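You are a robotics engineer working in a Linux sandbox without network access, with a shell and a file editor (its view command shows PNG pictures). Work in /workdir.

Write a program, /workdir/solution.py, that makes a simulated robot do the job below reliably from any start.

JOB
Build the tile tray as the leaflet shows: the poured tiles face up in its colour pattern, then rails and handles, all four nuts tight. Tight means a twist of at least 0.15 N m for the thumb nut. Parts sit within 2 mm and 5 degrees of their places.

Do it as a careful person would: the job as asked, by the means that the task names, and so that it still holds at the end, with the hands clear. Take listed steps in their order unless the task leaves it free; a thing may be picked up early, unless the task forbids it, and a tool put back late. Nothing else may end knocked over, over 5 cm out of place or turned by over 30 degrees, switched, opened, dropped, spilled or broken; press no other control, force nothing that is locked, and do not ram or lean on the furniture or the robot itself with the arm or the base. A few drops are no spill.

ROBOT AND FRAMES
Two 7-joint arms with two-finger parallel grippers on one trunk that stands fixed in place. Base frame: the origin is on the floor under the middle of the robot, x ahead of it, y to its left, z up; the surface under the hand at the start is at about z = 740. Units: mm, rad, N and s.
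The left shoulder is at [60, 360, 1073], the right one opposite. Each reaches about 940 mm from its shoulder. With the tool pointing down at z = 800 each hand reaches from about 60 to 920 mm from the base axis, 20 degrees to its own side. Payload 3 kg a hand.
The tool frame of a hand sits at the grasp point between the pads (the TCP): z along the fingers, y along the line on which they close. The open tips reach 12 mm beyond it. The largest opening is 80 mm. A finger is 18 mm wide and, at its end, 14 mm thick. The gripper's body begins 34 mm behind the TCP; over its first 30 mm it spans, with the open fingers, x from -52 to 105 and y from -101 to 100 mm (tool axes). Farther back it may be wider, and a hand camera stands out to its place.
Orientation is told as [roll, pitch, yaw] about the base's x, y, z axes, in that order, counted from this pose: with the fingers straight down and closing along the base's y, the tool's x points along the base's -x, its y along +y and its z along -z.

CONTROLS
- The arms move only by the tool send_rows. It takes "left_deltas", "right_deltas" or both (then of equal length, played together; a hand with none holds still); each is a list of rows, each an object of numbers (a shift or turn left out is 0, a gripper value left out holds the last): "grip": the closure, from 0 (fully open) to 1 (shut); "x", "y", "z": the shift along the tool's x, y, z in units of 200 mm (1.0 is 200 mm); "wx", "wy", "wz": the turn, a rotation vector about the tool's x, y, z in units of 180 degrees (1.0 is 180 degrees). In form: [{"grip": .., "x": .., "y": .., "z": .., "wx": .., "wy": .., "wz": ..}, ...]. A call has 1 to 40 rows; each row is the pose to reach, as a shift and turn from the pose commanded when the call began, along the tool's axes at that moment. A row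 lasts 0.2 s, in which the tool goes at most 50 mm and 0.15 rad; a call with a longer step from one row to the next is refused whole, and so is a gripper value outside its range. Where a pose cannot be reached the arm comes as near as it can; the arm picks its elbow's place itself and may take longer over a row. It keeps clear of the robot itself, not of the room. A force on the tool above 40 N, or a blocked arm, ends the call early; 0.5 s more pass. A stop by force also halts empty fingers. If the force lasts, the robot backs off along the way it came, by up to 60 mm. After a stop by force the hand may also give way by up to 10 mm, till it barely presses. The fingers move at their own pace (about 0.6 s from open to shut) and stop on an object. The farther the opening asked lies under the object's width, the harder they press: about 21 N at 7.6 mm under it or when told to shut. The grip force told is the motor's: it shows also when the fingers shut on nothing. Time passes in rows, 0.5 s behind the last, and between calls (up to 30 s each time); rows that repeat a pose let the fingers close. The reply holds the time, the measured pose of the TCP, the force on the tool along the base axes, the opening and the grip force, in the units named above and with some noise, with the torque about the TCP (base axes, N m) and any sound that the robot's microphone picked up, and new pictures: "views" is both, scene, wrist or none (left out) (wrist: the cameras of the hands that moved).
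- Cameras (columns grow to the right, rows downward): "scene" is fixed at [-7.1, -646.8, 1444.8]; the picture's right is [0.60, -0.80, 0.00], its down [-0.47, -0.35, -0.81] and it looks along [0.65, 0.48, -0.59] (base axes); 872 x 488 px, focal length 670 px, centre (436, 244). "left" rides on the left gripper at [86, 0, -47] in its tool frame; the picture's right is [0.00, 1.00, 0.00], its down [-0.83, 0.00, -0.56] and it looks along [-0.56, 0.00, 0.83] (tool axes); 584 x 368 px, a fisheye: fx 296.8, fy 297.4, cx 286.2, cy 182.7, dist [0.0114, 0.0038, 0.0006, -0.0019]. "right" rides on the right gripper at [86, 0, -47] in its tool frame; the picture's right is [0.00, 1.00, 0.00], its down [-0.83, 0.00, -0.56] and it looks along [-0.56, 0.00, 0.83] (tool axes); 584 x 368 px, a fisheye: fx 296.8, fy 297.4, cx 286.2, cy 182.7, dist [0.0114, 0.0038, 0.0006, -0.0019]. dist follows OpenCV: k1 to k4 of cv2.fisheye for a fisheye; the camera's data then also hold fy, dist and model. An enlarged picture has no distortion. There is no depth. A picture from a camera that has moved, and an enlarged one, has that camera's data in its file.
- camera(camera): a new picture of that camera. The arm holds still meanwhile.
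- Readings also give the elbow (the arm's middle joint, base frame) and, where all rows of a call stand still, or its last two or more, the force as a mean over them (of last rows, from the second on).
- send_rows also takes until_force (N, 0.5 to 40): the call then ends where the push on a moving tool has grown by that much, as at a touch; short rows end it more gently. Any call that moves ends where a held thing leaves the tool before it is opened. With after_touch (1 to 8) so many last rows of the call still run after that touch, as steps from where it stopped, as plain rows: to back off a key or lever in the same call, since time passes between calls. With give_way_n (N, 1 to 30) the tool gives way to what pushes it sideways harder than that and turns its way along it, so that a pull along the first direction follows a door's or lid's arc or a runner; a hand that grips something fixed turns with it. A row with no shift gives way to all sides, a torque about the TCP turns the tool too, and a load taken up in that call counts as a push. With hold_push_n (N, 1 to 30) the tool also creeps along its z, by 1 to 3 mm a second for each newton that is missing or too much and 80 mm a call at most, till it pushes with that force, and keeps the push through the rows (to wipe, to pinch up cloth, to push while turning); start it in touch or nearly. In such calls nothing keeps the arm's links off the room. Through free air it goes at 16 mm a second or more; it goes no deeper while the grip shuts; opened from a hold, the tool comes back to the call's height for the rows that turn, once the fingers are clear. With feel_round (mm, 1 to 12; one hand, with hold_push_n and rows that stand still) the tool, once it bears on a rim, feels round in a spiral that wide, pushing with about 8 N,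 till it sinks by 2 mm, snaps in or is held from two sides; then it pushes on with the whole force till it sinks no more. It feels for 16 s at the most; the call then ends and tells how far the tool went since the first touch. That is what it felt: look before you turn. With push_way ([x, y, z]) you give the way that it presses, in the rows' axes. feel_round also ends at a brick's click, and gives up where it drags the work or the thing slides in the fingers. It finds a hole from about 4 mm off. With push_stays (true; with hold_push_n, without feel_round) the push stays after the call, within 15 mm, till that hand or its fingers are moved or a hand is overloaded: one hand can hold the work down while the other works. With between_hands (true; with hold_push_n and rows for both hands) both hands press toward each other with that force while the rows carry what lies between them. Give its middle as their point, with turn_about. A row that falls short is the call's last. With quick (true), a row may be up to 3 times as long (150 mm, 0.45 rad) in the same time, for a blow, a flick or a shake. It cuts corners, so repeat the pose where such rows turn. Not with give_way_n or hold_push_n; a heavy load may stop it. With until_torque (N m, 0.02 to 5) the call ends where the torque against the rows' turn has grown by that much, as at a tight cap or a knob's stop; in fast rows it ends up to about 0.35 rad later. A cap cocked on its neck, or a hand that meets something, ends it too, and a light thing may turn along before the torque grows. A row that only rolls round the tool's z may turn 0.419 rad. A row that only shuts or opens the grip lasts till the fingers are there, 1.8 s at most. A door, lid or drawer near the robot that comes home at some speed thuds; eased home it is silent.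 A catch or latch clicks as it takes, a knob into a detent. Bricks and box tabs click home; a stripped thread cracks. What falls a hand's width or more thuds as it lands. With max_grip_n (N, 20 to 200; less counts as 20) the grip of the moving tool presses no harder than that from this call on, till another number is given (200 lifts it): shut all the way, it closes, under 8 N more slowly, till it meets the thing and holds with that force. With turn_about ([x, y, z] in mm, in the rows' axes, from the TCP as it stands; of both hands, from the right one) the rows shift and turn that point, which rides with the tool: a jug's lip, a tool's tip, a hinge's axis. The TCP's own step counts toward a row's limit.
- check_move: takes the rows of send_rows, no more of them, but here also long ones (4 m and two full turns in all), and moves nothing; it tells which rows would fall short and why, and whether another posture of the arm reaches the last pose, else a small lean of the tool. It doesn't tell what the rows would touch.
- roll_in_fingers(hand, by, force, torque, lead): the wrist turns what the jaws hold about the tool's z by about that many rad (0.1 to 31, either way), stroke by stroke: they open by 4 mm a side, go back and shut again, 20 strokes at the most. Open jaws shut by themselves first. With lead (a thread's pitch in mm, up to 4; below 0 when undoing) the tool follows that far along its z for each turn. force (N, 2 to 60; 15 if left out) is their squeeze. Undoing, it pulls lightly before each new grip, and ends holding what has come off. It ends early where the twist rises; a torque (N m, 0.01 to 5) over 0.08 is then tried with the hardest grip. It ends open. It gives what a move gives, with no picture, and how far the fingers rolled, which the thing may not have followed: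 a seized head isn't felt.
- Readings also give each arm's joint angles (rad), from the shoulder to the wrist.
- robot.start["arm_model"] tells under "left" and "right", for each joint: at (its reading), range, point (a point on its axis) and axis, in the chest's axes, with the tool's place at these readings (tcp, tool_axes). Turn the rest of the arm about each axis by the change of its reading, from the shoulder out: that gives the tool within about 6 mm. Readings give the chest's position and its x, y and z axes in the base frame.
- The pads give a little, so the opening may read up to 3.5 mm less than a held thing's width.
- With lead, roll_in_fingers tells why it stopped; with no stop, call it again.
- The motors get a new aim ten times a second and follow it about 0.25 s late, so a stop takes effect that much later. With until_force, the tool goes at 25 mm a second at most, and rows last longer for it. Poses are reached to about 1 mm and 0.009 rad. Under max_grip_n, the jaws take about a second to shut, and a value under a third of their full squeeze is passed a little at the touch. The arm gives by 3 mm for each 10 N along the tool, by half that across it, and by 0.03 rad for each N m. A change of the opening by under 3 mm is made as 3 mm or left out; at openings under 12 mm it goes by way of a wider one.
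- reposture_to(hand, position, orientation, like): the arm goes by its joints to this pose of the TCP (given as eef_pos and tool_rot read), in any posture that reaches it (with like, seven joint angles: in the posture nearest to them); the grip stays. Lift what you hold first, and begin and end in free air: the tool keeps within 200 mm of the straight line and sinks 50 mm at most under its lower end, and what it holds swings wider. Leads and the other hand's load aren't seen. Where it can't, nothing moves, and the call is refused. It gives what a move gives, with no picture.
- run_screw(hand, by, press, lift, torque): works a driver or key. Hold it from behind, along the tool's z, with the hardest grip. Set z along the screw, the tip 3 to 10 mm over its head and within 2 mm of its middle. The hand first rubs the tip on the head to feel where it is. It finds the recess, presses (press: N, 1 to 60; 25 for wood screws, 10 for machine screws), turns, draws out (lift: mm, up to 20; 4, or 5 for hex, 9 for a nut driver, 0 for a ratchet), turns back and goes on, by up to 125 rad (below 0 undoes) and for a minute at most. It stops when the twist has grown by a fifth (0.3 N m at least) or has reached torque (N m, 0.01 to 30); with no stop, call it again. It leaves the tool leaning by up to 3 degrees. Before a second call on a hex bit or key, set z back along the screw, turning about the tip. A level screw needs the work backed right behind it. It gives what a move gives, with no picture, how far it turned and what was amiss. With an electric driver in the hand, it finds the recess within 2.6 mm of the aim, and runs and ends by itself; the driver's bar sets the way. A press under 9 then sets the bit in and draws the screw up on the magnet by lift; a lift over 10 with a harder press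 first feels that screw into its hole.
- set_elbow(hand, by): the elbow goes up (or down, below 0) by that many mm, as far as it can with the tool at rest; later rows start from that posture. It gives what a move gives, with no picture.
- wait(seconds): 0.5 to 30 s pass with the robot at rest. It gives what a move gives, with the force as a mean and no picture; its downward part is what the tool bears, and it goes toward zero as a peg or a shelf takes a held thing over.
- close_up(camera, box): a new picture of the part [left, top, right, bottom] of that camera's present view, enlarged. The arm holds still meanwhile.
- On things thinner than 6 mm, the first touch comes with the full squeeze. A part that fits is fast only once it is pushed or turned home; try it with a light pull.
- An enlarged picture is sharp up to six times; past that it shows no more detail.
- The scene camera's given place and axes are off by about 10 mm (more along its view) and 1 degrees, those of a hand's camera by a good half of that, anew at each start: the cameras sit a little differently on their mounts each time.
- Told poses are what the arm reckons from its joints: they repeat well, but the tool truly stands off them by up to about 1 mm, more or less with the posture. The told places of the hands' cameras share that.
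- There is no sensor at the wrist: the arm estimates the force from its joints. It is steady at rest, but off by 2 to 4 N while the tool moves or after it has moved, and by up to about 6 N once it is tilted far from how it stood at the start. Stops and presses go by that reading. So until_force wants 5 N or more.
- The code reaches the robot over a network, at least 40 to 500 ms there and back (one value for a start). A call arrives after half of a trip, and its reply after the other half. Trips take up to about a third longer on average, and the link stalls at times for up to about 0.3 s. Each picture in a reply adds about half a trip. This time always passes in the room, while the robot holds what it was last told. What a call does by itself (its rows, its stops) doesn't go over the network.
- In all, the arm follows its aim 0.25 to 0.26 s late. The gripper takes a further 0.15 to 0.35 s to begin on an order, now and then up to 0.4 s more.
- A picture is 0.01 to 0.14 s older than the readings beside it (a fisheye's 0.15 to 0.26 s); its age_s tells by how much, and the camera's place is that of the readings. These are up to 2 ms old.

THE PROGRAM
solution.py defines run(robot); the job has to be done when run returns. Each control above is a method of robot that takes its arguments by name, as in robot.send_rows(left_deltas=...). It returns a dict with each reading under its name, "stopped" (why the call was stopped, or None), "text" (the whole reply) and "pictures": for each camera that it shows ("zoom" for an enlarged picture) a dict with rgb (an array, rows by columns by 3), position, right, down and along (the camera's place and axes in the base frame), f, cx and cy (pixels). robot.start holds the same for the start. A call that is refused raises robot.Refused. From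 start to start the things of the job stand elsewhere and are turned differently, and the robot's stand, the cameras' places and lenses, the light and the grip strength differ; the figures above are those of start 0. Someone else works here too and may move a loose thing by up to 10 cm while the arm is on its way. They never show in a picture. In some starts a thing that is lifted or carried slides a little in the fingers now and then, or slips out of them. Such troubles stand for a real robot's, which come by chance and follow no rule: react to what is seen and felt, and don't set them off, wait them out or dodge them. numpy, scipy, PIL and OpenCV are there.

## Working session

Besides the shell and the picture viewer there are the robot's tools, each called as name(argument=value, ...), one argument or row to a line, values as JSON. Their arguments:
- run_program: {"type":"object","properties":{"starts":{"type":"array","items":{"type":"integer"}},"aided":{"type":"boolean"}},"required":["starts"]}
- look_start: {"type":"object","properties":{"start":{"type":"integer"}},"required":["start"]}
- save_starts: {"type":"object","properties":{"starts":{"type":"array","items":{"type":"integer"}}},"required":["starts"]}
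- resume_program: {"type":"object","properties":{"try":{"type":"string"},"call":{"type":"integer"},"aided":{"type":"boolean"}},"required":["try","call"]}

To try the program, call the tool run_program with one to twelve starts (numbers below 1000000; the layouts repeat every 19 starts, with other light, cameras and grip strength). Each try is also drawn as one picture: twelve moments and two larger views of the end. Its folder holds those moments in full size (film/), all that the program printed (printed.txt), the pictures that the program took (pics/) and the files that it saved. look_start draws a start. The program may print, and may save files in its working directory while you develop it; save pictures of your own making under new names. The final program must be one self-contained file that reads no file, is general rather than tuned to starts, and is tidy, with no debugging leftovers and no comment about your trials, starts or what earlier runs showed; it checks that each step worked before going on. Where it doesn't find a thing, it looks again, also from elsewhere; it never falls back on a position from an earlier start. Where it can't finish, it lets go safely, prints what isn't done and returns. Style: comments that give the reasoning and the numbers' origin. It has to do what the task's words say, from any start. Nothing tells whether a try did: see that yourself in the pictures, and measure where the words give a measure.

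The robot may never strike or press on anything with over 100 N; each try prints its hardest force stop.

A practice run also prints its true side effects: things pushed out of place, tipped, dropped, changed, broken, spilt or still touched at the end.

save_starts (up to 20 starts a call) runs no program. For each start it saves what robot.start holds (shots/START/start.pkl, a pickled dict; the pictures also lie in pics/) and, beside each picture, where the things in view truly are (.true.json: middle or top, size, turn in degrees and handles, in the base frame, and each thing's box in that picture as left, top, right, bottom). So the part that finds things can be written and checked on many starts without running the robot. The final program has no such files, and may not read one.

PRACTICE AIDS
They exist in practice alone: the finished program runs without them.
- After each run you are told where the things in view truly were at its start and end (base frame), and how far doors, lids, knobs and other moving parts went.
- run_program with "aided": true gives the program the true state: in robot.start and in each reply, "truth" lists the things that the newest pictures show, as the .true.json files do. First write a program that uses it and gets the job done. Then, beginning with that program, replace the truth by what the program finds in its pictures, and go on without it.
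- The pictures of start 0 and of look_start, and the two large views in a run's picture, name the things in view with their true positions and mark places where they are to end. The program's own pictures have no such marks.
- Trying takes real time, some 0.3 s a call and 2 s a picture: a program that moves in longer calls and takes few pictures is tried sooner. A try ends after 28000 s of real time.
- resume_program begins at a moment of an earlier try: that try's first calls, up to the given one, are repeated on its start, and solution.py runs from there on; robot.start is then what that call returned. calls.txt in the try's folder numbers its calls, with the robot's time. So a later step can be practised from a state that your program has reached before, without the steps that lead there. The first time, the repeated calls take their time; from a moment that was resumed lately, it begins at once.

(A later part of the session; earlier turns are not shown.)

```bash
cd /workdir && cat src/e_arm.py src/f_plan.py
```

```text
# ----------------------------------------------------------------------------
# The arms
# ----------------------------------------------------------------------------

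# The hand camera in the tool's frame as the robot's description gives it.
MOUNT = frame((86, 0, -47), np.array([[0, 1, 0], [-0.8268, 0, -0.5624], [-0.5624, 0, 0.8268]]).T)
OPEN = 80.0
HOME_JOINTS = [-0.3, 0.18, 0.0, 1.84, 0.0, 1.13, -0.3]  # of either arm at home, with its elbow straight up


class Mishap(Exception):
    """A step went wrong in a way that looking again may mend."""


class Unfinished(Exception):
    """The job can't go on."""


class Arm:
    def __init__(self, robot, readings, name):
        self.robot, self.readings, self.name = robot, readings, name
        self.side = 1 if name == "left" else -1
        self.shoulder = np.array([60.0, 360.0 * self.side, 1073.0])
        self.mount = MOUNT
        self.lens = robot.start["pictures"][name]
        # Out of the other arm's way, and far enough out that the elbow stays ahead of the shoulder.
        self.home = upright((640, 540 * self.side, 1070))
        self.thing = self.held = None  # the part in the fingers, and its pose in the tool's frame
        self.green = View(self.lens, self.pose, MOUNT, self.gap).table_colour()
        self.forget_aim()

    def call(self, control, **arguments):
        try:
            reply = getattr(self.robot, control)(**arguments)
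        except self.robot.Refused as refusal:
            raise Mishap(f"{control} was refused: {refusal}") from refusal
        self.readings.update(reply)
        return reply

    @property
    def pose(self):
        axes = Rotation.from_euler("xyz", self.readings[self.name + "_tool_rot"]).as_matrix() @ DOWN
        return frame(self.readings[self.name + "_eef_pos"], axes)

    @property
    def gap(self):
        return float(self.readings[self.name + "_finger_gap"])

    @property
    def joints(self):
        return self.readings[self.name + "_joint angles"]

    @property
    def swing(self):
        """The third joint's angle: it creeps up on long ways, and the joints' ranges are lost to it."""
        return abs(self.joints[2])

    def holds(self, width):
        """Whether the shut fingers have something of this width between them. The pads give by up to 3.5 mm."""
        return max(width - 4.5, 1) < self.gap < width + 2.5

    # -- what the arm can reach

    def azimuth(self, position):
        return np.arctan2(position[1] - self.shoulder[1], position[0] - self.shoulder[0])

    def yaw_middle(self, position):
        """The yaw that puts the last joint in the middle of its range."""
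        return self.azimuth(position) - self.side * np.pi / 4

    def coordinates(self, pose):
        """Position, lean (a level rotation vector) and yaw, counted as the last joint turns:
        a straight line in these never takes that joint through its stop."""
        axis = np.cross(-UP, pose[:3, 2])
        lean = unit(axis) * np.arctan2(np.linalg.norm(axis), -pose[2, 2])
        # With that joint near a stop, the half-turn beyond the stop still counts as that side.
        middle = self.yaw_middle(pose[:3, 3]) + 0.2 * self.side * (self.joints[6] + np.pi / 4)
        yaw = middle + wrap(yaw_of(turn(-lean) @ pose[:3, :3] @ DOWN) - middle)
        return np.array([*pose[:3, 3], *lean[:2], yaw])

    @staticmethod
    def pose_at(coordinates):
        return frame(coordinates[:3], turn((*coordinates[3:5], 0)) @ turn((0, 0, coordinates[5])) @ DOWN)

    def spare_reach(self, positions, way=-UP):
        """How many mm the arm could still stretch with its fingers pointing that way. By arm_model the
        wrist lies 207 mm behind the TCP, 88 mm off the tool's axis and at most 719 mm from the shoulder."""
        offset = self.shoulder - (positions - 207 * way)
        along = offset @ way
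        return 719 - np.hypot(along, np.sqrt(np.abs((offset ** 2).sum(-1) - along ** 2)) - 88)

    def twist(self, pose):
        return abs(self.coordinates(pose)[5] - self.yaw_middle(pose[:3, 3]))

    def reaches(self, pose):
        """The last joint turns 2.86 rad either way; the elbow's swing uses up to 0.35 of that."""
        return 6 < self.spare_reach(pose[:3, 3], pose[:3, 2]) < 500 and self.twist(pose) < 2.5

    # -- moving

    def forget_aim(self):
        """Rows count from the commanded pose, which no reading tells. Each free move lands about
        0.4 mm and 3 mrad off it at random, so a running mean of the landings finds it."""
        self.aim, self.landings = self.pose, 1

    def path(self, start, stations, step):
        """Poses through the stations, at most `step` mm and 0.14 rad apart."""
        poses, here = [], self.coordinates(start)
        for station in stations:
            there = self.coordinates(station)
            change = there - here
            count = max(np.linalg.norm(change[:3]) / step, np.linalg.norm(change[3:]) / 0.14, 1)
            poses += [self.pose_at(here + change * share) for share in np.linspace(0, 1, int(np.ceil(count)) + 1)[1:]]
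            here = there
        return poses

    def rows(self, poses, gap=None):
        back, rows = inverse(self.aim), []
        for pose in poses:
            step = back @ pose
            values = [*step[:3, 3] / 200, *turn_of(step[:3, :3]) / np.pi]
            rows.append(dict(zip(("x", "y", "z", "wx", "wy", "wz"), map(float, values))))
            if gap is not None:
                rows[-1]["grip"] = float(np.clip(1 - gap / OPEN, 0, 1))
        return rows

    def send(self, stations, step, gap=None, **options):
        """Goes through the stations; tells why it was stopped early, or None."""
        poses = self.path(self.aim, stations, step)
        for first in range(0, len(poses), 40):
            batch = poses[first:first + 40]
            stopped = self.call("send_rows", **{self.name + "_deltas": self.rows(batch, gap)}, **options)["stopped"]
            if stopped:
                self.forget_aim()
                return stopped
            self.aim = batch[-1]
        return None

    def move(self, *stations, step=45.0, gap=None):
        """A move through free air."""
        stopped = self.send(stations, step, gap)
        if stopped:
            raise Mishap(stopped)
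        miss = inverse(self.aim) @ self.pose
        miss = np.concatenate([miss[:3, 3], turn_of(miss[:3, :3])])
        if np.linalg.norm(miss[:3]) > 6 or np.linalg.norm(miss[3:]) > 0.05:
            self.forget_aim()
            raise Mishap(f"the {self.name} arm fell short")
        self.landings += 1
        self.aim = nudged(self.aim, miss / min(self.landings, 6))

    def feel(self, goal, step, force):
        """A slow move that ends at a touch; tells whether there was one."""
        stopped = self.send([goal], step, until_force=force)
        if stopped and "force" not in stopped:
            raise Mishap(stopped)
        return bool(stopped)

    def way_out(self, tool):
        """Stations that lead from a bar in the other hand: straight back, then to the arm's own side.
        The hands pass each other without turning."""
        back = tool @ frame((0, 0, -60))
        return [back, back, shifted(back, (0, 200 * self.side, 60))]

    def straighten(self):
        """Brings the elbow back up; the arm has to be at home."""
        self.call("reposture_to", hand=self.name, position=self.home[:3, 3].tolist(), orientation=[0, 0, 0],
                  like=HOME_JOINTS)
        self.forget_aim()

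    def set_gap(self, gap):
        self.call("send_rows", **{self.name + "_deltas": [{"grip": float(np.clip(1 - gap / OPEN, 0, 1))}]})

    # -- looking

    def view(self, picture):
        view = View(picture, self.pose, self.mount, self.gap, self.green)
        if self.thing:
            self.thing.pose = view.tool @ self.held
        return view

    def look(self):
        """The camera's whole picture, in which a held part counts as part of the hand."""
        view = self.view(self.call("camera", camera=self.name)["pictures"][self.name])
        if self.thing:
            view.hand.append((masking_shape(self.thing.kind), self.thing.pose))
        return view

    def zoom(self, points):
        """An enlarged picture that shows these points."""
        lens = self.view(self.lens)
        pixels = lens.project(points)
        low, high = np.maximum(pixels.min(0) - 4, 0), np.minimum(pixels.max(0) + 4, lens.size)
        if (high - low).min() < 20:
            low, high = np.zeros(2), lens.size
        box = [int(value) for value in (*low, *high)]
        return self.view(self.call("close_up", camera=self.name, box=box)["pictures"]["zoom"])

    def vantage(self, point, distance, swing=0.0, pitch=0.25, aside=0.0):
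        """A tool pose whose camera looks at a point, `swing` off the line from the shoulder.
        Where that is out of reach it looks more flatly, and so from nearer to the robot."""
        for flatter in np.arange(0, 0.8, 0.08):
            tool = upright((0, 0, 0), self.azimuth(point) + swing * (1 - flatter), pitch - flatter)
            camera = tool @ self.mount
            tool = shifted(tool, point - apply(camera, (aside, 0, distance)))
            if self.spare_reach(tool[:3, 3], tool[:3, 2]) > 15:
                break
        return tool


# ----------------------------------------------------------------------------
# Choosing grips and spots
# ----------------------------------------------------------------------------

# width:    between the pads
# tips:     the fingertips' height over the part's underside
# offsets:  of a grip from the part's middle toward the camera. Only the first is used for mounting:
#           it brings a bar's nearer hole under the camera.
# symmetry: in how many yaws the part looks the same
# entry:    the underside's height over its seat where it first meets a ridge or a stud
# drop:     from how high over its seat it still falls into place
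Handling = namedtuple("Handling", "width tips offsets symmetry entry drop")
HANDLING = {
    "rail": Handling(17.7, 6.0, (50, 25, 0, -25, -50, 80, -80, 105, -105), 2, STUD_TOP - FLOOR, 8.0),
    "handle": Handling(17.8, 26.0, (28, 0, -28, 40, -40), 2, STUD_TOP - FLOOR - RAIL_HEIGHT, 4.0),
    "nut": Handling(20.8, 5.0, (0,), 12, STUD_TOP - FLOOR - RAIL_HEIGHT - HANDLE_FOOT, 2.0),
    # A fallen bar is gripped near an end, which leaves room for the other hand.
    "fallen rail": Handling(RAIL_HEIGHT, 6.0, (66, 25, 0, -25, -66, 100, -100), 2, None, None),
    "fallen handle": Handling(HANDLE_FOOT, 4.0, (84,), 1, None, None),
    # The tips can't pass a tile's neighbours, so it falls the last 7 mm between the ridges' chamfers.
    **dict.fromkeys(COLOURS, Handling(TILE_WIDTH, 2.2, (0, 12, -12, 20, -20), 4, 6.0, 7.2)),
}
TAKING = {"rail": 66, "handle": 40}  # where the other hand then grips: the hands' bodies stay 20 mm apart
SLACKS = (8, 5, 3)  # mm between each open finger and a part, the roomiest first

# tool: where the hand grips; pose: the part's, chosen among its symmetries to face the hand
Grip = namedtuple("Grip", "cost arm thing pose tool opening")
# The part is to end within reach of one of the takers, and off the reserved bodies' ground.
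Move = namedtuple("Move", "grip takers reserved")
# The shut fingertips press on the thing's top at `tool` and slide it by `shift`.
Drag = namedtuple("Drag", "cost arm thing tool shift")


@lru_cache(maxsize=None)
def hand_points(gap):
    """The hand's underside in the tool's frame. The fingers flare from 14 to 26 mm; the body and
    the camera are drawn 3 to 5 mm oversize. At 7 mm apart, no stud slips between the points."""
    profile = ((0, TIP), (5, TIP), (10, TIP), (14.3, TIP), (18, -8), (22, -14), (26, -20))
    fingers = [(x, side * (gap / 2 + out), z) for side in (-1, 1) for x in np.linspace(-9, 9, 5) for out, z in profile]
    body = [(x, y, -31) for x in range(-56, 113, 7) for y in range(-105, 106, 7) if x < 45 or abs(y) <= 35]
    return np.array(fingers + body)


def symmetric(kind, pose):
    count = HANDLING[kind].symmetry if kind in HANDLING else 2
    return [pose @ level(0, 0, 0, 2 * np.pi * number / count) for number in range(count)]


@lru_cache(maxsize=None)
def grip_poses(kind, for_mounting):
    """(cost, tool pose in the part's frame) pairs. Leaning gains reach and lifts the hand's body
    off a neighbour, but such a grip only serves to move a part to a better spot."""
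    handling, poses = HANDLING[kind], []
    pitches, rolls, offsets = [0.0], [0.0], handling.offsets[:1]
    if not for_mounting:
        pitches, offsets = [0.0, 0.2, -0.2, 0.36, -0.36, 0.5, -0.5, 0.65], handling.offsets
        rolls = [0.0, 0.18, -0.18, 0.33, -0.33] if is_bar(kind) else rolls
    for offset, pitch, roll in itertools.product(offsets, pitches, rolls):
        axes = turn((0, pitch, 0)) @ turn((roll, 0, 0)) @ DOWN
        lowest = 9 * abs(np.sin(pitch)) + 28 * abs(np.sin(roll))  # a tip's corner under the tips' middle
        tips = np.array([-offset, 0, max(handling.tips, lowest + 2)])
        cost = 2 * abs(pitch) + 4 * abs(roll) + (offset / CORNERS[kind][:, 0].max()) ** 2
        poses.append((cost, frame(tips - TIP * axes[:, 2], axes)))
    if not for_mounting:  # a shallow grip, as for a tile that has fallen between the ridges
        poses.append((2.0, frame((-offsets[0], 0, CORNERS[kind][:, 2].max() - 2.2 + TIP), DOWN)))
    if handling.symmetry == 1:  # its other end is the mirror image
        poses += [(cost, level(0, 0, 0, np.pi) @ pose) for cost, pose in poses]
    return poses


def as_held(kind, pose, tool):
    """The part's pose in the tool's frame once the pads have centred it and turned it square."""
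    found = inverse(tool) @ pose
    if kind == "handle" and abs(found[1, 2]) > 0.1:  # held by the edges of its thin top, it keeps a roll
        return found
    pitch = np.arctan2(found[0, 2], -found[2, 2])
    axes = turn((0, -pitch, 0)) @ DOWN @ turn((0, 0, np.pi * (found[1, 1] < 0)))
    return frame(found[:3, 3] * (1, 0, 1), axes)


class Planner:
    """Weighs grips and spots against reach and the room that the hand needs."""

    def __init__(self, table, arms):
        self.table, self.arms = table, arms
        self.trying = None  # the tool pose at which a hand is at work
        self.failed = []    # those at which something went wrong

    def strain(self, arm, tool):
        """The cost of a tool pose: infinite out of reach, higher near the limits or after a failure."""
        if not arm.reaches(tool):
            return np.inf
        repeats = sum(np.abs(tool - other).max() < 8 and np.abs(tool - other)[:3, :3].max() < 0.1 for other in self.failed)
        return max(0, 1 - arm.spare_reach(tool[:3, 3], tool[:3, 2]) / 40) + max(0, arm.twist(tool) - 1.6) + repeats

    def effort(self, arm, tool):
        """The cost of going to a tool pose from where the arm is."""
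        change = arm.coordinates(tool) - arm.coordinates(arm.aim)
        return self.strain(arm, tool) + np.linalg.norm(change[:3]) / 1000 + abs(change[5]) / 10
< truncated lines 312-318 >
...ng, relief):
        width = HANDLING[thing.kind].width
        for pose, (cost, grip) in itertools.product(symmetric(thing.kind, thing.pose), grip_poses(thing.kind, for_mounting)):
            tool = pose @ grip
            opening = self.opening(relief, tool, width)
            for arm in self.arms if opening else ():
                total = cost + self.strain(arm, tool) + (width + 2 * SLACKS[0] - opening) / 10
                if total < np.inf:
                    yield Grip(total, arm, thing, pose, tool, opening)

    def best_grip(self, thing, *without):
        """The best of a thing's upright grips, if any."""
        return min(self.grips(thing, True, self.table.relief(2, thing, *without)), key=lambda grip: grip.cost, default=None)

    @staticmethod
    def drop(relief, kind, tool):
        """How far over its seat a part has to be let go so that the opening fingers touch nothing."""
        return max(0.5 - relief.clearance(apply(tool, hand_points(round(HANDLING[kind].width + 8)))), 1.0)

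    def seat(self, arm, held, place, relief, leeway=0.0):
        """The best of a place's symmetric poses for a part held like this, as (cost, pose)."""
        options = [(np.inf, None)]
        for pose in symmetric(place.kind, self.table.tray.pose @ place.pose):
            tool = pose @ inverse(held)
            if self.drop(relief, place.kind, tool) <= HANDLING[place.kind].drop + leeway:
                options.append((self.strain(arm, tool) + 0.1 * arm.twist(tool), pose))
        return min(options, key=lambda option: option[0])

    def mounting_grip(self, place):
        """The best grip that takes a part to this place in one go, if any."""
        options = []
        for thing in self.table.loose:
            if thing.kind == place.kind:
                relief = self.table.relief(2, thing)
                for grip in self.grips(thing, True, relief):
                    cost, _ = self.seat(grip.arm, as_held(place.kind, grip.pose, grip.tool), place, relief)
                    options.append(grip._replace(cost=grip.cost + cost + apart(grip.tool, grip.arm.aim) / 1000))
        return min((grip for grip in options if grip.cost < np.inf), key=lambda grip: grip.cost, default=None)

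    def meeting(self, giver, taker):
        """How two hands pass on a fallen bar, each leaning by 45 degrees to its own side and with its
        camera turned away from the other: the giver's tool pose, the upright part's pose in that
        tool's frame, and the taker's tool pose in the part's frame."""
        kind, righting = FALLEN[giver.thing.kind]
        relief, options = self.table.relief(12), []
        for lying in symmetric(giver.thing.kind, giver.held):
            held = max(symmetric(kind, lying @ righting), key=lambda pose: pose[0, 0])
            taking = frame((-TAKING[kind], 0, HANDLING[kind].tips + TIP), DOWN)
            for x, y, yaw in itertools.product(range(480, 760, 20), range(-240, 241, 40), (0, np.pi)):
                giving = frame((x, y, TABLE_Z), turn((-giver.side * np.pi / 4, 0, 0))) @ upright((0, 0, 0), yaw)
                tools, corners = [giving, giving @ held @ taking], apply(giving @ held, CORNERS[kind])
                if tools[1][1, 2] * taker.side < 0 and self.table.inside(corners).min() > 20:
                    height = 15 - relief.clearance(np.vstack([corners, *(apply(tool, hand_points(OPEN)) for tool in tools)]))
                    strain = sum(self.strain(arm, raised(tool, height)) for arm, tool in zip((giver, taker), tools))
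                    options.append((strain + height / 40 + abs(y) / 400, raised(giving, height), held, taking))
        cost, *best = min(options, key=lambda option: option[0])
        if cost == np.inf:
            raise Mishap("there is no room for the hands to meet")
        return best

    def resting_poses(self, thing, takers, reserved):
        """Poses on the bare table with room for the fingers, within the takers' reach, the best first."""
        heights = Relief([*self.table.bodies(thing), *reserved], 0)
        # A hand's body passes over all that is under 45 mm high, and needs 115 mm beside the rest.
        room, headroom = (cv2.distanceTransform((heights.heights < TABLE_Z + z).astype(np.uint8), cv2.DIST_L2, 5)
                          for z in (1, 45))
        spots = np.mgrid[300:900:20, -700:700:20, :1].reshape(3, -1).T + UP * TABLE_Z
        spots = spots[np.max([arm.spare_reach(spots) for arm in takers], 0) > 25]
        half_length, half_width = CORNERS[thing.kind].max(0)[:2]
        spine = np.linspace(-1, 1, 13)[:, None] * [half_length - half_width, 0, 0]
        options = []
        for yaw in np.arange(-6, 6) * np.pi / 6:
            points = spots[:, None] + spine @ turn((0, 0, yaw)).T
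            x, y = np.moveaxis(heights.cells(points), -1, 0)
            spare = np.minimum(room[x, y], self.table.inside(points)).min(1) - 1.42 * half_width
            costs = (np.linalg.norm(spots - thing.pose[:3, 3], axis=1) / 400 + np.maximum(30 - spare, 0) / 10
                     + np.maximum(115 - headroom[x, y].min(1), 0) / 20 + 0.1 * abs(wrap(yaw - yaw_of(thing.pose))))
            options += [(cost, *spot, yaw) for cost, spot in zip(costs[spare > 8], spots[spare > 8])]
        return [level(*option[1:]) for option in sorted(options)[:1500]]

    def rest(self, arm, held, poses, relief, width):
        """The first of the poses in which an arm can set down a part held like this, if any."""
        tools = ((pose, pose @ inverse(held)) for pose in poses)
        return next((pose for pose, tool in tools if self.strain(arm, tool) < 0.8 and self.opening(relief, tool, width)), None)

    def move(self, things, takers, reserved):
        """The best way to take one of the things to a free spot, if any."""
        grips = sorted((grip for thing in things for grip in self.grips(thing, False, self.table.relief(2, thing))),
                       key=lambda grip: grip.cost + 0.3 * (grip.arm not in takers))
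        for grip in grips[:12]:
            kind, poses = grip.thing.kind, self.resting_poses(grip.thing, takers, reserved)
            if self.rest(grip.arm, as_held(kind, grip.pose, grip.tool), poses, self.table.relief(2, grip.thing),
                         HANDLING[kind].width) is not None:
                return Move(grip, takers, reserved)
        return None

    def fingertip(self, thing, shift, relief):
        """The best way to slide a thing with the shut fingertips, if any. To gain reach they may lean,
        and press up to halfway from the top's middle to its nearer edge."""
        face, options = TEMPLATES[thing.kind][0][0][1], []
        top, half_width = apply(thing.pose, (*face.mean(0), CORNERS[thing.kind][:, 2].max())), np.ptp(face[:, 1]) / 2
        for arm, lean, yaw in itertools.product(self.arms, np.arange(0, 0.95, 0.05), np.arange(24) * np.pi / 12):
            outward = unit((top - arm.shoulder) * (1, 1, 0))
            axes = turn(np.cross(outward, UP) * lean) @ turn((0, 0, yaw)) @ DOWN
            tips = np.insert(rectangle(18, 28), 2, TIP, 1) @ axes.T
            lowest = tips[tips[:, 2] < tips[:, 2].min() + 0.3].mean(0)
            tool = frame(top - outward * half_width * min(lean, 0.5) - lowest, axes)
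            cost = 2 * lean + self.strain(arm, tool)
            if cost < np.inf:
                options.append(Drag(cost + self.strain(arm, shifted(tool, shift)), arm, thing, tool, shift))
        way = np.linspace(0, 1, 9)[:, None, None] * shift
        return next((drag for drag in sorted(options, key=lambda drag: drag.cost)
                     if drag.cost < np.inf and relief.clearance(apply(drag.tool, hand_points(0)) + way) > 0), None)

    def drag(self, thing):
        """A way to slide a thing over the bare table to where it can be gripped, or at least nearer, if any."""
        relief, options = self.table.relief(2, thing), []

        def reach(pose):
            return min(max(arm.spare_reach(pose[:3, 3]) for arm in self.arms), 40)

        for angle in np.arange(16) * np.pi / 8:
            for distance in range(10, 130, 10):
                shift = distance * np.array([np.cos(angle), np.sin(angle), 0])
                goal = Thing(thing.kind, shifted(thing.pose, shift))
                if relief.clearance(goal.points) < -1.5 or self.table.inside(goal.points).min() < 10:
                    break
                if distance % 30 == 0:
                    gain = reach(goal.pose) - reach(thing.pose)
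                    cost = min((grip.cost for grip in self.grips(goal, False, relief)), default=np.inf)
                    if cost < np.inf or gain > 15:
                        options.append((min(cost, 6 - gain / 50) + distance / 150, shift))
        drags = (self.fingertip(thing, shift, relief) for _, shift in sorted(options, key=lambda option: option[0]))
        return next(filter(None, drags), None)

    def freeing_move(self, things, takers, reserved=()):
        """A move of one of the things, or else of a part that is in the way of the best grips on them,
        or else a drag, or else a move of any neighbour."""
        return (self.move(things, takers, reserved)
                or self.clearing_move(self.hindrances(things), reserved)
                or next(filter(None, map(self.drag, things)), None)
                or self.clearing_move(self.neighbours(things), reserved))

    def hindrances(self, things):
        """For each of the best grips on the things: its spot, and the loose parts that are in its way."""
        relief = self.table.relief(2, *self.table.loose)
        grips = [grip for thing in things for grip in self.grips(thing, False, relief)]
        for grip in sorted(grips, key=lambda grip: grip.cost)[:6]:
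            hand = apply(grip.tool, hand_points(round(HANDLING[grip.thing.kind].width + 2 * SLACKS[-1])))
            yield grip.tool, [other for other in self.table.loose
                              if other is not grip.thing and Relief([other.body], 2).clearance(hand) <= 0]

    def neighbours(self, things):
        for thing in things:
            yield thing.pose, [other for other in self.table.loose if other is not thing
                               and np.linalg.norm(other.points - thing.pose[:3, 3], axis=1).min() < 130]

    def clearing_move(self, cases, reserved):
        """A move that takes one of some parts away from a spot, for the first of the cases that has one."""
        for spot, parts in cases:
            ground = [prism(circle(280), 0, 5, "robot")], level(*spot[:2, 3], TABLE_Z)
            if move := self.move(parts, self.arms, [*reserved, ground]):
                return move
        return None

    def takers(self, place):
        """The arms that reach a place."""
        return [arm for arm in self.arms if arm.spare_reach(apply(self.table.tray.pose, place[1:4])) > 10]

    def leaflet_distance(self, points):
        local = apply(inverse(self.table.leaflet.pose), points)[..., :2]
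        return np.linalg.norm(np.maximum(np.abs(local - (0, 97)) - (210, 97), 0), axis=-1)

    def workable(self, places):
        """Whether some arm reaches each of the places, with room to turn the hand beside the leaflet:
        it sweeps 115 mm, and at its height the sheet has leant back by 30 mm."""
        points = apply(self.table.tray.pose, [place[1:4] for place in places])
        return all(self.takers(place) for place in places) and self.leaflet_distance(points).min() > 92

    def tray_grips(self):
        """Grips for sliding the tray: on an end rail, or on the handle over it."""
        relief, tray = self.table.relief(0), self.table.tray
        for end, along, yaw, pitch in itertools.product((-1, 1), (0, 35, -35), (0.5, -0.5), (0, 0.2, -0.2, 0.36, -0.36)):
            top = relief.under(apply(tray.pose, (end * STUD_X, along, 0))) - TABLE_Z
            pose = tray.pose @ level(end * STUD_X, along, 0, yaw * np.pi)
            axes = turn((0, pitch, 0)) @ DOWN
            tool = pose @ frame(UP * (top - 7 + 9 * abs(np.sin(pitch))) - TIP * axes[:, 2], axes)
            opening = self.opening(relief, tool, 19)
            for arm in self.arms if opening else ():
                cost = self.strain(arm, tool) + 2 * abs(pitch) + abs(along) / 100
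                if cost < np.inf:
                    yield Grip(cost, arm, tray, tray.pose, tool, opening)

    def tray_move(self, places):
        """Where to slide the tray so that these places can be worked: (grip, goal, parts in the way)."""
        table, tray = self.table, self.table.tray.pose
        goals = np.array([level(x, y, TABLE_Z, yaw_of(tray) + change) for x in range(440, 800, 12)
                          for y in range(-200, 201, 20) for change in np.linspace(-0.4, 0.4, 5)])

        def carried(points):
            return np.einsum("gij,pj->gpi", goals[:, :3, :3], points) + goals[:, None, :3, 3]

        points = carried([place[1:4] for place in places])
        reached = np.array([arm.spare_reach(points) > 25 for arm in self.arms])
        # A place costs a change of hands unless an arm that reaches it also reaches parts of its kind.
        shares = np.array([[np.mean([arm.spare_reach(thing.pose[:3, 3]) > 0 for thing in table.loose
                                     if thing.kind == place.kind] or [0]) for place in places] for arm in self.arms])
        costs = (1 - (reached * shares[:, None]).max(0)).sum(1) + np.linalg.norm(goals[:, :3, 3] - tray[:3, 3], axis=1) / 100
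        costs += np.abs(wrap(np.arctan2(goals[:, 1, 0], goals[:, 0, 0]) - yaw_of(tray)))
        good = (reached.any(0).all(1) & (self.leaflet_distance(points).min(1) > 108)
                & (table.inside(carried(CORNERS["tray"][:4])).min(1) > 15))
        options = []
        for cost, goal in sorted(zip(costs[good], goals[good]), key=lambda option: option[0])[:400]:
            in_the_way = [thing for thing in table.loose if swept(tray, goal, thing.points)]
            options.append((cost + 1.5 * len(in_the_way), goal, in_the_way))
        grips = sorted(self.tray_grips(), key=lambda grip: grip.cost)
        for _, goal, in_the_way in sorted(options, key=lambda option: option[0]):
            for grip in grips:
                if self.strain(grip.arm, goal @ inverse(tray) @ grip.tool) < 0.8:
                    return grip, goal, in_the_way
        raise Unfinished("there is no spot for the tray within reach")


def between(start, goal, count=5):
    """Level poses from one to the other."""
    change = wrap(yaw_of(goal) - yaw_of(start))
    return [level(*(start + (goal - start) * share)[:3, 3], yaw_of(start) + change * share)
            for share in np.linspace(0, 1, count)]


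def swept(start, goal, points):
    """Whether the sliding tray would come within 18 mm of these points (and nearer than it is now)."""
    gaps = [(np.abs(apply(inverse(pose), points)[:, :2]) - CORNERS["tray"].max(0)[:2]).max(1).min()
            for pose in between(start, goal)]
    return min(gaps) < min(18, gaps[0] - 2)
```

```bash
cd /workdir && sed -n 1,360p src/g_job.py
```

```text
# ----------------------------------------------------------------------------
# The job
# ----------------------------------------------------------------------------

# Tool poses (x, y to the arm's own side, z, pitch) from which the two cameras see the whole table,
# and further ones for when something isn't found.
SURVEY = ((700, 250, 1070, 0.1), (600, 430, 1070, 0.2), (470, 270, 1070, 0.25))
SEARCH = ((780, 480, 1000, 0.15), (600, 60, 1060, 0.35), (450, 500, 1000, 0.3), (420, 80, 1000, 0.3))
# Views of the tray for calibrating a camera: (swing, pitch, aside), as varied as the reach allows.
CALIBRATION = ((0.8, 0.05, 70), (0.1, 0.35, -100), (-0.1, 0.25, 100), (-0.8, 0.05, -70))

# The freedom of further fits, as in ON_TABLE.
PICKED = np.array([6, 0.3, 0.4, 0.004, 0.006, 0.008])     # in the fingers, and still on its ground
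GRIPPED = np.array([0.3, 0.3, 0.3, 0, 0.004, 0.004])      # at PADS: they leave a held part little freedom,
SLID = np.array([0.4, 0.3, 6, 0, 0.08, 0.004])            # unless it slides down or pivots between them
OFFERED = np.array([2, 8, 2, 0, 0.01, 0.08])             # by the other hand, in which it may have pivoted
STUD = np.array([1, 1, 0, 0, 0, 0])
MOUNTED = np.array([5, 5, 4, 0.08, 0.08, 0.08])
PADS = frame((0, 0, 8))  # where the pads hold a part, in the tool's frame


def visible(kind, freedom):
    """A nut's outline hardly shows a turn, nor a bar's one about its length."""
    return freedom * ((1, 1, 1, 0, 0, 0) if kind == "nut" else (1, 1, 1, 0.1, 1, 1) if is_bar(kind) else 1)


def box(pose, length, width, height):
    return apply(pose, list(itertools.product((-length / 2, length / 2), (-width / 2, width / 2), (0, height))))


def displacement(kind, first, second):
    """How far a part's corners lie apart between two poses."""
    return float(np.linalg.norm(apply(first, CORNERS[kind]) - apply(second, CORNERS[kind]), axis=1).max())


def nearest(kind, pose, other):
    """Of a thing's symmetric poses the one that is turned most like another pose."""
    return max(symmetric(kind, pose), key=lambda pose: pose[:3, 0] @ other[:3, 0])


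def hand_eye(tools, sightings, tray):
    """The camera's mount with which all sightings of the level tray agree best, and their
    misfit in units of a sighting's noise (0.3 mm, 1.2 mrad)."""
    def misfits(values):
        mount, back = nudged(MOUNT, values[:6]), inverse(nudged(tray, np.array([*values[6:9], 0, 0, values[9]])))
        errors = [back @ tool @ mount @ sighting for tool, sighting in zip(tools, sightings)]
        return np.array([values[8] / 0.4, *np.ravel([[e[:3, 3] / 0.3, turn_of(e[:3, :3]) / 0.0012] for e in errors])])

    result = least_squares(misfits, np.zeros(10), x_scale=[1, 1, 1, 0.01, 0.01, 0.01, 1, 1, 1, 0.01])
    return nudged(MOUNT, result.x[:6]), nudged(tray, np.array([*result.x[6:9], 0, 0, result.x[9]])), np.sqrt(np.mean(result.fun ** 2))


class Job:
    def __init__(self, robot):
        readings = dict(robot.start)
        self.arms = [Arm(robot, readings, name) for name in ("left", "right")]
        self.table = Table()
        self.planner = Planner(self.table, self.arms)
        self.tight = set()       # the places of the nuts that have taken the full twist
        self.mended = Counter()  # how often each place's part has been corrected

    # -- getting about

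    def park(self, arm, gap=None):
        self.route(arm, arm.home, gap)
        if arm.swing > 0.3:
            arm.straighten()

    def travel(self, arm, goal, gap=None):
        """Sends the other arm home, then this one to a pose."""
        for other in self.arms:
            if other is not arm and apart(other.aim, other.home) > 20:
                self.park(other)
        if arm.swing > 0.9:
            self.park(arm)
        self.route(arm, goal, gap)

    def hover(self, arm, goal, gap=None):
        """Goes to a pose, or as much higher as the hand needs there."""
        points = apply(goal, hand_points(round(gap or arm.gap)))
        self.travel(arm, raised(goal, max(5 - self.table.relief(5).clearance(points), 0)), gap)

    def route(self, arm, goal, gap=None):
        """Up, across and down: as low as is safe, so that a slipping part doesn't fall far,
        and rather round the leaflet than over it."""
        relief = self.table.relief(12)
        if self.table.leaflet is None:  # the tallest thing could then be anywhere
            relief.fill(CORNERS["leaflet"][:, 2].max() + 15)
        elif apart(arm.aim, goal) > 40:  # someone may have put a part in the way since the last look
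            relief.fill(HANDLE_HEIGHT)
        points = hand_points(round(max(arm.gap, gap or 0)))
        if arm.thing:
            points = np.vstack([points, apply(arm.held, Thing(arm.thing.kind, np.eye(4)).points)])
        middle = arm.pose_at((arm.coordinates(arm.aim) + arm.coordinates(goal)) / 2)
        options = []
        for detour in (0, 80, 160, 240):
            stations = [shifted(middle, (-detour, 0, 0)), goal] if detour else [goal]
            # A part isn't carried out over the table's edge, where a slip would lose it.
            allowed = self.table.inside(stations[0][:3, 3]) > 40 if arm.thing else stations[0][0, 3] > 330
            if not detour or allowed and arm.reaches(stations[0]):
                poses = [arm.aim, *arm.path(arm.aim, stations, 15)]
                height = 10 + max(pose[2, 3] - relief.clearance(apply(pose, points)) for pose in poses)
                options.append((max(height, min(arm.aim[2, 3], goal[2, 3])) + detour / 4, height, stations))
        _, height, stations = min(options, key=lambda option: option[0])
        lifted = [raised(pose, max(height - pose[2, 3], 0)) for pose in (arm.aim, *stations)]
        # Each corner is given twice: the arm follows late and would cut it.
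        first = [lifted[0]] * 2 if height > arm.aim[2, 3] + 1 else []
        last = [lifted[-1], goal] if height > goal[2, 3] + 1 else []
        # A handle that slips out at over 0.2 m/s would land on its side, and a rail or nut may too.
        gently = arm.thing and arm.thing.kind not in COLOURS
        arm.move(*first, *lifted[1:], *last, goal, step=25 if gently else 45, gap=gap)

    # -- looking

    def pictures(self, spots):
        """Views of the table from both sides, with the fingers nearly shut to hide little."""
        views = []
        for arm in sorted(self.arms, key=lambda arm: -apart(arm.aim, arm.home)):
            for x, y, z, pitch in spots:
                self.travel(arm, upright((x, y * arm.side, z), 0, pitch), None if arm.thing else 14)
                views.append((arm, arm.look()))
        return views

    def find_ground(self, views):
        """Finds the table, the leaflet and the tray."""
        table = self.table
        table.find_outline(views)
        if table.outline is None:
            raise Mishap("the table wasn't found")
        table.leaflet = table.find_large(views, "leaflet") or table.leaflet
        table.tray = table.find_large(views, "tray") or table.tray
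        if not (table.leaflet and table.tray):
            raise Mishap("the tray or the leaflet wasn't found")

    def calibrate(self, arm):
        """The cameras sit up to 10 mm and a degree off their told mounts; the tray serves as a target."""
        tools, sightings, tray = [], [], self.table.tray.pose
        for swing, pitch, aside in CALIBRATION:
            self.hover(arm, arm.vantage(tray[:3, 3] + UP * FLOOR, 290, swing, pitch, aside), 14)
            view = arm.zoom(box(tray, 280, 230, STUD_TOP))
            pose, _ = fit(view, SHAPES["tray"], tray, spans=(16, 8))
            pose, support = fit(view, SHAPES["tray"], pose, freedom=FREE, spans=(6, 3, 1.5, 1))
            if support > 0.5:
                tools.append(view.tool)
                sightings.append(inverse(view.pose) @ pose)
        if len(tools) < 3:
            raise Mishap(f"the {arm.name} camera doesn't show the tray clearly")
        mount, tray, misfit = hand_eye(tools, sightings, level(*tray[:2, 3], TABLE_Z, yaw_of(tray)))
        note('calibrate', arm.name, len(tools), misfit, (inverse(MOUNT) @ mount)[:3, 3], tray[:3, 3])  # dbg
        if misfit > 3.5:
            raise Mishap(f"the views of the {arm.name} camera don't agree")
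        arm.mount, self.table.tray.pose = mount, tray

    def get_bearings(self):
        for attempt in range(3):
            try:
                views = self.pictures(SURVEY + SEARCH[:2 * attempt])
                self.find_ground([view for _, view in views])
                for arm in reversed(self.arms):
                    self.calibrate(arm)
                for arm, view in views:
                    view.pose = view.tool @ arm.mount
                tray = self.table.tray
                self.find_ground([view for _, view in views])
                self.table.tray = tray
                self.table.observe([view for _, view in views])
                return
            except Mishap as mishap:
                trouble = mishap
                note('bearings', mishap)  # dbg
        raise Unfinished(trouble)

    def survey(self, spots=SURVEY):
        """Looks over the whole table again."""
        table, views = self.table, [view for _, view in self.pictures(spots)]
        tray = table.find_large(views, "tray")
        if tray:  # once parts are in, only one of its two symmetric poses is the right one
            pose = nearest("tray", tray.pose, table.tray.pose)
            if displacement("tray", pose, table.tray.pose) > 4:
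                note('tray moved', displacement("tray", pose, table.tray.pose))  # dbg
                table.tray.pose = pose
        table.observe(views)
        note('survey', tray is not None, dict(table.missing()))  # dbg

    def search(self, kind):
        """Looks for a kind of part from ever other sides: at the tray from close by, then all over the table."""
        table, views = self.table, []
        for arm in self.arms:
            if table.missing()[kind]:
                for swing in (-0.7, 0.7):
                    self.hover(arm, arm.vantage(table.tray.pose[:3, 3], 270, swing, 0.35), 14)
                    views.append(arm.zoom(box(table.tray.pose, 420, 370, 0)))
                table.observe(views)
        if table.missing()[kind]:
            self.survey(SEARCH)

    def glance(self, arm):
        """Brings the parts under a hand up to date."""
        missing = self.table.missing()
        self.table.observe([arm.look()])
        if self.table.missing() - missing:
            raise Mishap(f"a part is no longer where it was: {dict(self.table.missing() - missing)}")

    def measure_tray(self, view, *others, without=None):
        """Refits the tray, with what is on it, in a close-up; `others` are bodies that aren't on the table."""
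        table, tray = self.table, self.table.tray
        around = [*table.bodies(tray, *table.built), *others]
        start = level(*tray.pose[:2, 3], TABLE_Z, yaw_of(tray.pose))
        pose, support = fit(view, table.assembly(without), start, around, CLOSE, (4, 2, 1))
        if support < 0.6:
            pose, support = max((pose, support), fit(view, table.assembly(without), start, around, CLOSE, (16, 8, 4, 2, 1)),
                                key=lambda result: result[1])
        note('  tray', support, pose[:3, 3], np.degrees(yaw_of(pose)), 'moved', displacement("tray", pose, tray.pose))  # dbg
        if support < 0.36:
            raise Mishap("the tray isn't where it was")
        tray.pose = pose

    def measure_stud(self, view, *others):
        """The parts on the tray have up to 0.8 mm of play: the stud nearest to the camera has the last word."""
        tray = self.table.tray
        stud = min((tray.pose @ stud for stud in STUDS), key=lambda stud: np.linalg.norm(stud[:3, 3] - view.eye))
        around = [(SHAPES["tray"][:-8], tray.pose), *self.table.bodies(tray), *others]
        pose, support = fit(view, stud_shape(), stud, around, STUD, (1.5, 1, 0.7))
        note('  stud', support, (pose - stud)[:2, 3])  # dbg
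        if support > 0.6:
            tray.pose = shifted(tray.pose, (pose - stud)[:3, 3])

    def measure_held(self, arm, view):
        """Refits the part in the fingers."""
        kind, before, around = arm.thing.kind, arm.held, self.table.bodies()
        shape = [solid.moved(inverse(PADS) @ before) for solid in SHAPES[kind]]
        _, staying = fit(view, shape, view.tool @ PADS, around, visible(kind, GRIPPED), (1.5, 1))
        pads, sliding = fit(view, shape, view.tool @ PADS, around, visible(kind, SLID), (7, 3, 1.5, 1))
        note('  held', staying, sliding, *dpose(view.tool @ PADS, pads))  # dbg
        if max(staying, sliding) < 0.25:
            raise Mishap("the part doesn't show in the fingers")
        # More freedom alone finds up to 0.14 more of the edges; after a slide it finds 0.4 more.
        if sliding > staying + 0.15:
            arm.held = inverse(view.tool) @ pads @ inverse(PADS) @ before

    # -- handling parts

    def close_on(self, arm, tool, opening, width, above=UP):
        """Comes down round a thing and shuts the fingers."""
        arm.set_gap(opening)
        arm.move(shifted(tool, 20 * above), step=30)
        self.planner.trying = tool
        if arm.feel(tool, 8, 9) and (arm.pose - tool)[:3, 3] @ above > 2:
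            raise Mishap("the fingers met something on their way down")
        gripped_at = arm.pose
        arm.set_gap(0)
        if not arm.holds(width):
            raise Mishap(f"the fingers shut to {arm.gap} mm on a thing {width} mm wide")
        return gripped_at

    def side_view(self, kind, pose):
        """A close-up of a part's surroundings, from another side than those that have failed,
        and of a bar across its length, where a raised end shows."""
        tools = [upright(apply(each, UP * (130 if is_bar(kind) else 85)), yaw_of(each) + np.pi / 2)
                 for each in symmetric(kind, pose)]
        arm, tool = min(itertools.product(self.arms, tools), key=lambda option: self.planner.effort(*option))
        self.planner.trying = tool
        self.hover(arm, tool, OPEN)
        return arm.zoom(box(pose, *(CORNERS[kind].max(0) * (2, 2, 1) + (90, 90, 0))))

    def approach(self, arm, thing, tool):
        """Hovers over a tool pose at a loose part and measures the part from close by."""
        table, before, kind = self.table, thing.pose, thing.kind
        # One view leaves the height of a part that lies on other things unsure by 8 mm.
        also = [self.side_view(kind, before)] if thing.on_top else []
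        self.planner.trying = tool
        self.hover(arm, raised(tool, 110 if is_bar(kind) else 75), OPEN)
        self.glance(arm)
        if thing not in table.loose or apart(thing.pose, before) > 15:
            raise Mishap("the part has been moved")
        view = arm.zoom(thing.corners + (0 if is_bar(kind) else 0.4) * (thing.corners - thing.corners.mean(0)))
        if part_of(kind) == "rail" and not thing.on_top:
            thing.kind = rail_kind(view, thing, table.bodies(thing))
            if thing.kind != kind:
                raise Mishap("another face of the rail is up")
        found = table.confirm(view, thing, (9, 5) * thing.on_top + (3, 1.5, 1), CLOSE, also)
        note('  part', found, thing.pose[:3, 3], np.degrees(yaw_of(thing.pose)), 'moved', (thing.pose - before)[:3, 3])  # dbg
        if not found:
            table.loose.remove(thing)
            raise Mishap("the part doesn't show clearly from close by")

    def held_view(self, arm):
        return arm.zoom(box(arm.pose @ arm.held, *(CORNERS[arm.thing.kind].max(0) * (2, 2, 1) + (16, 16, 0))))

    def pick(self, grip):
        arm, thing, table = grip.arm, grip.thing, self.table
        width, way = HANDLING[thing.kind].width, inverse(grip.pose) @ grip.tool
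        note('pick', thing.kind, arm.name, thing.pose[:3, 3], 'cost', grip.cost, 'lean', np.degrees(np.arccos(-way[2, 2])), 'swing', arm.swing)  # dbg
        self.approach(arm, thing, grip.tool)
        pose = nearest(thing.kind, thing.pose, grip.pose)
        tool = pose @ way
        opening = self.planner.opening(table.relief(1, thing), tool, width)
        if opening is None:
            raise Mishap("there is no room for the fingers")
        arm.held = as_held(thing.kind, pose, self.close_on(arm, tool, opening, width))
        arm.thing = thing
        table.loose.remove(thing)
        table.in_hand.append(thing)
        if thing.kind == "fallen handle":  # the fingers hide all but the tip of its foot
            arm.move(raised(tool, 35), step=15)
            return
        view = self.held_view(arm)
        pose, support = fit(view, *thing.body, table.bodies(), visible(thing.kind, PICKED), (6, 3, 1.5, 1))
        note('  picked', support, *dpose(thing.pose, pose))  # dbg
        if support > 0.3:
            arm.held = inverse(view.tool) @ pose
        arm.move(raised(tool, 35), raised(tool, 35), step=15)
        self.measure_held(arm, self.held_view(arm))

    def push(self, drag):
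        """Slides a part with the fingertips. Sunk 3.5 mm into its give, the arm presses with about 8 N."""
        arm = drag.arm
        self.planner.trying = drag.tool
        arm.set_gap(0)
        arm.move(raised(drag.tool, 10), step=30)
        if not arm.feel(raised(drag.tool, -7), 2, 6) or abs((arm.pose - drag.tool)[2, 3]) > 3.5:
            raise Mishap("the fingertips didn't meet the part's top")
        pressed = raised(arm.aim, -3.5)
        stopped = arm.send([pressed, pressed, shifted(pressed, drag.shift)], 8)
        drag.thing.pose = shifted(drag.thing.pose, (arm.pose - pressed)[:3, 3] * (0.95, 0.95, 0))
        arm.forget_aim()
        arm.move(raised(arm.aim, 80), step=25)
        arm.set_gap(OPEN)
        if stopped:
            raise Mishap(stopped)

    def take_off(self, arm):
        """Books that a hand no longer carries its part; returns the part, posed where it was."""
        thing, arm.thing = arm.thing, None
        thing.pose = arm.pose @ arm.held
        self.table.in_hand.remove(thing)
        return thing

    def set_down(self, arm, takers, reserved=()):
        """Lays the held part on a free spot."""
        planner, table, thing = self.planner, self.table, arm.thing
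        width = HANDLING[thing.kind].width
        for _ in range(3):
            thing.pose = arm.pose @ arm.held
            pose = planner.rest(arm, arm.held, planner.resting_poses(thing, takers, reserved), table.relief(2), width)
            if pose is None:
                raise Unfinished("there is no free spot on the table")
            if apart(pose @ inverse(arm.held), arm.aim) < 30 and arm.aim[2, 3] > pose[2, 3] + 70:
                break
            self.travel(arm, raised(pose @ inverse(arm.held), 70))
            table.observe([arm.look()])
            if table.relief(12).clearance(Thing(thing.kind, pose).points) > -1:
                break
        note('set down', thing.kind, pose[:3, 3])  # dbg
        tool = planner.trying = pose @ inverse(arm.held)
        self.travel(arm, raised(tool, 20))
        arm.feel(raised(tool, -1), 6, 6)
        self.take_off(arm)
```

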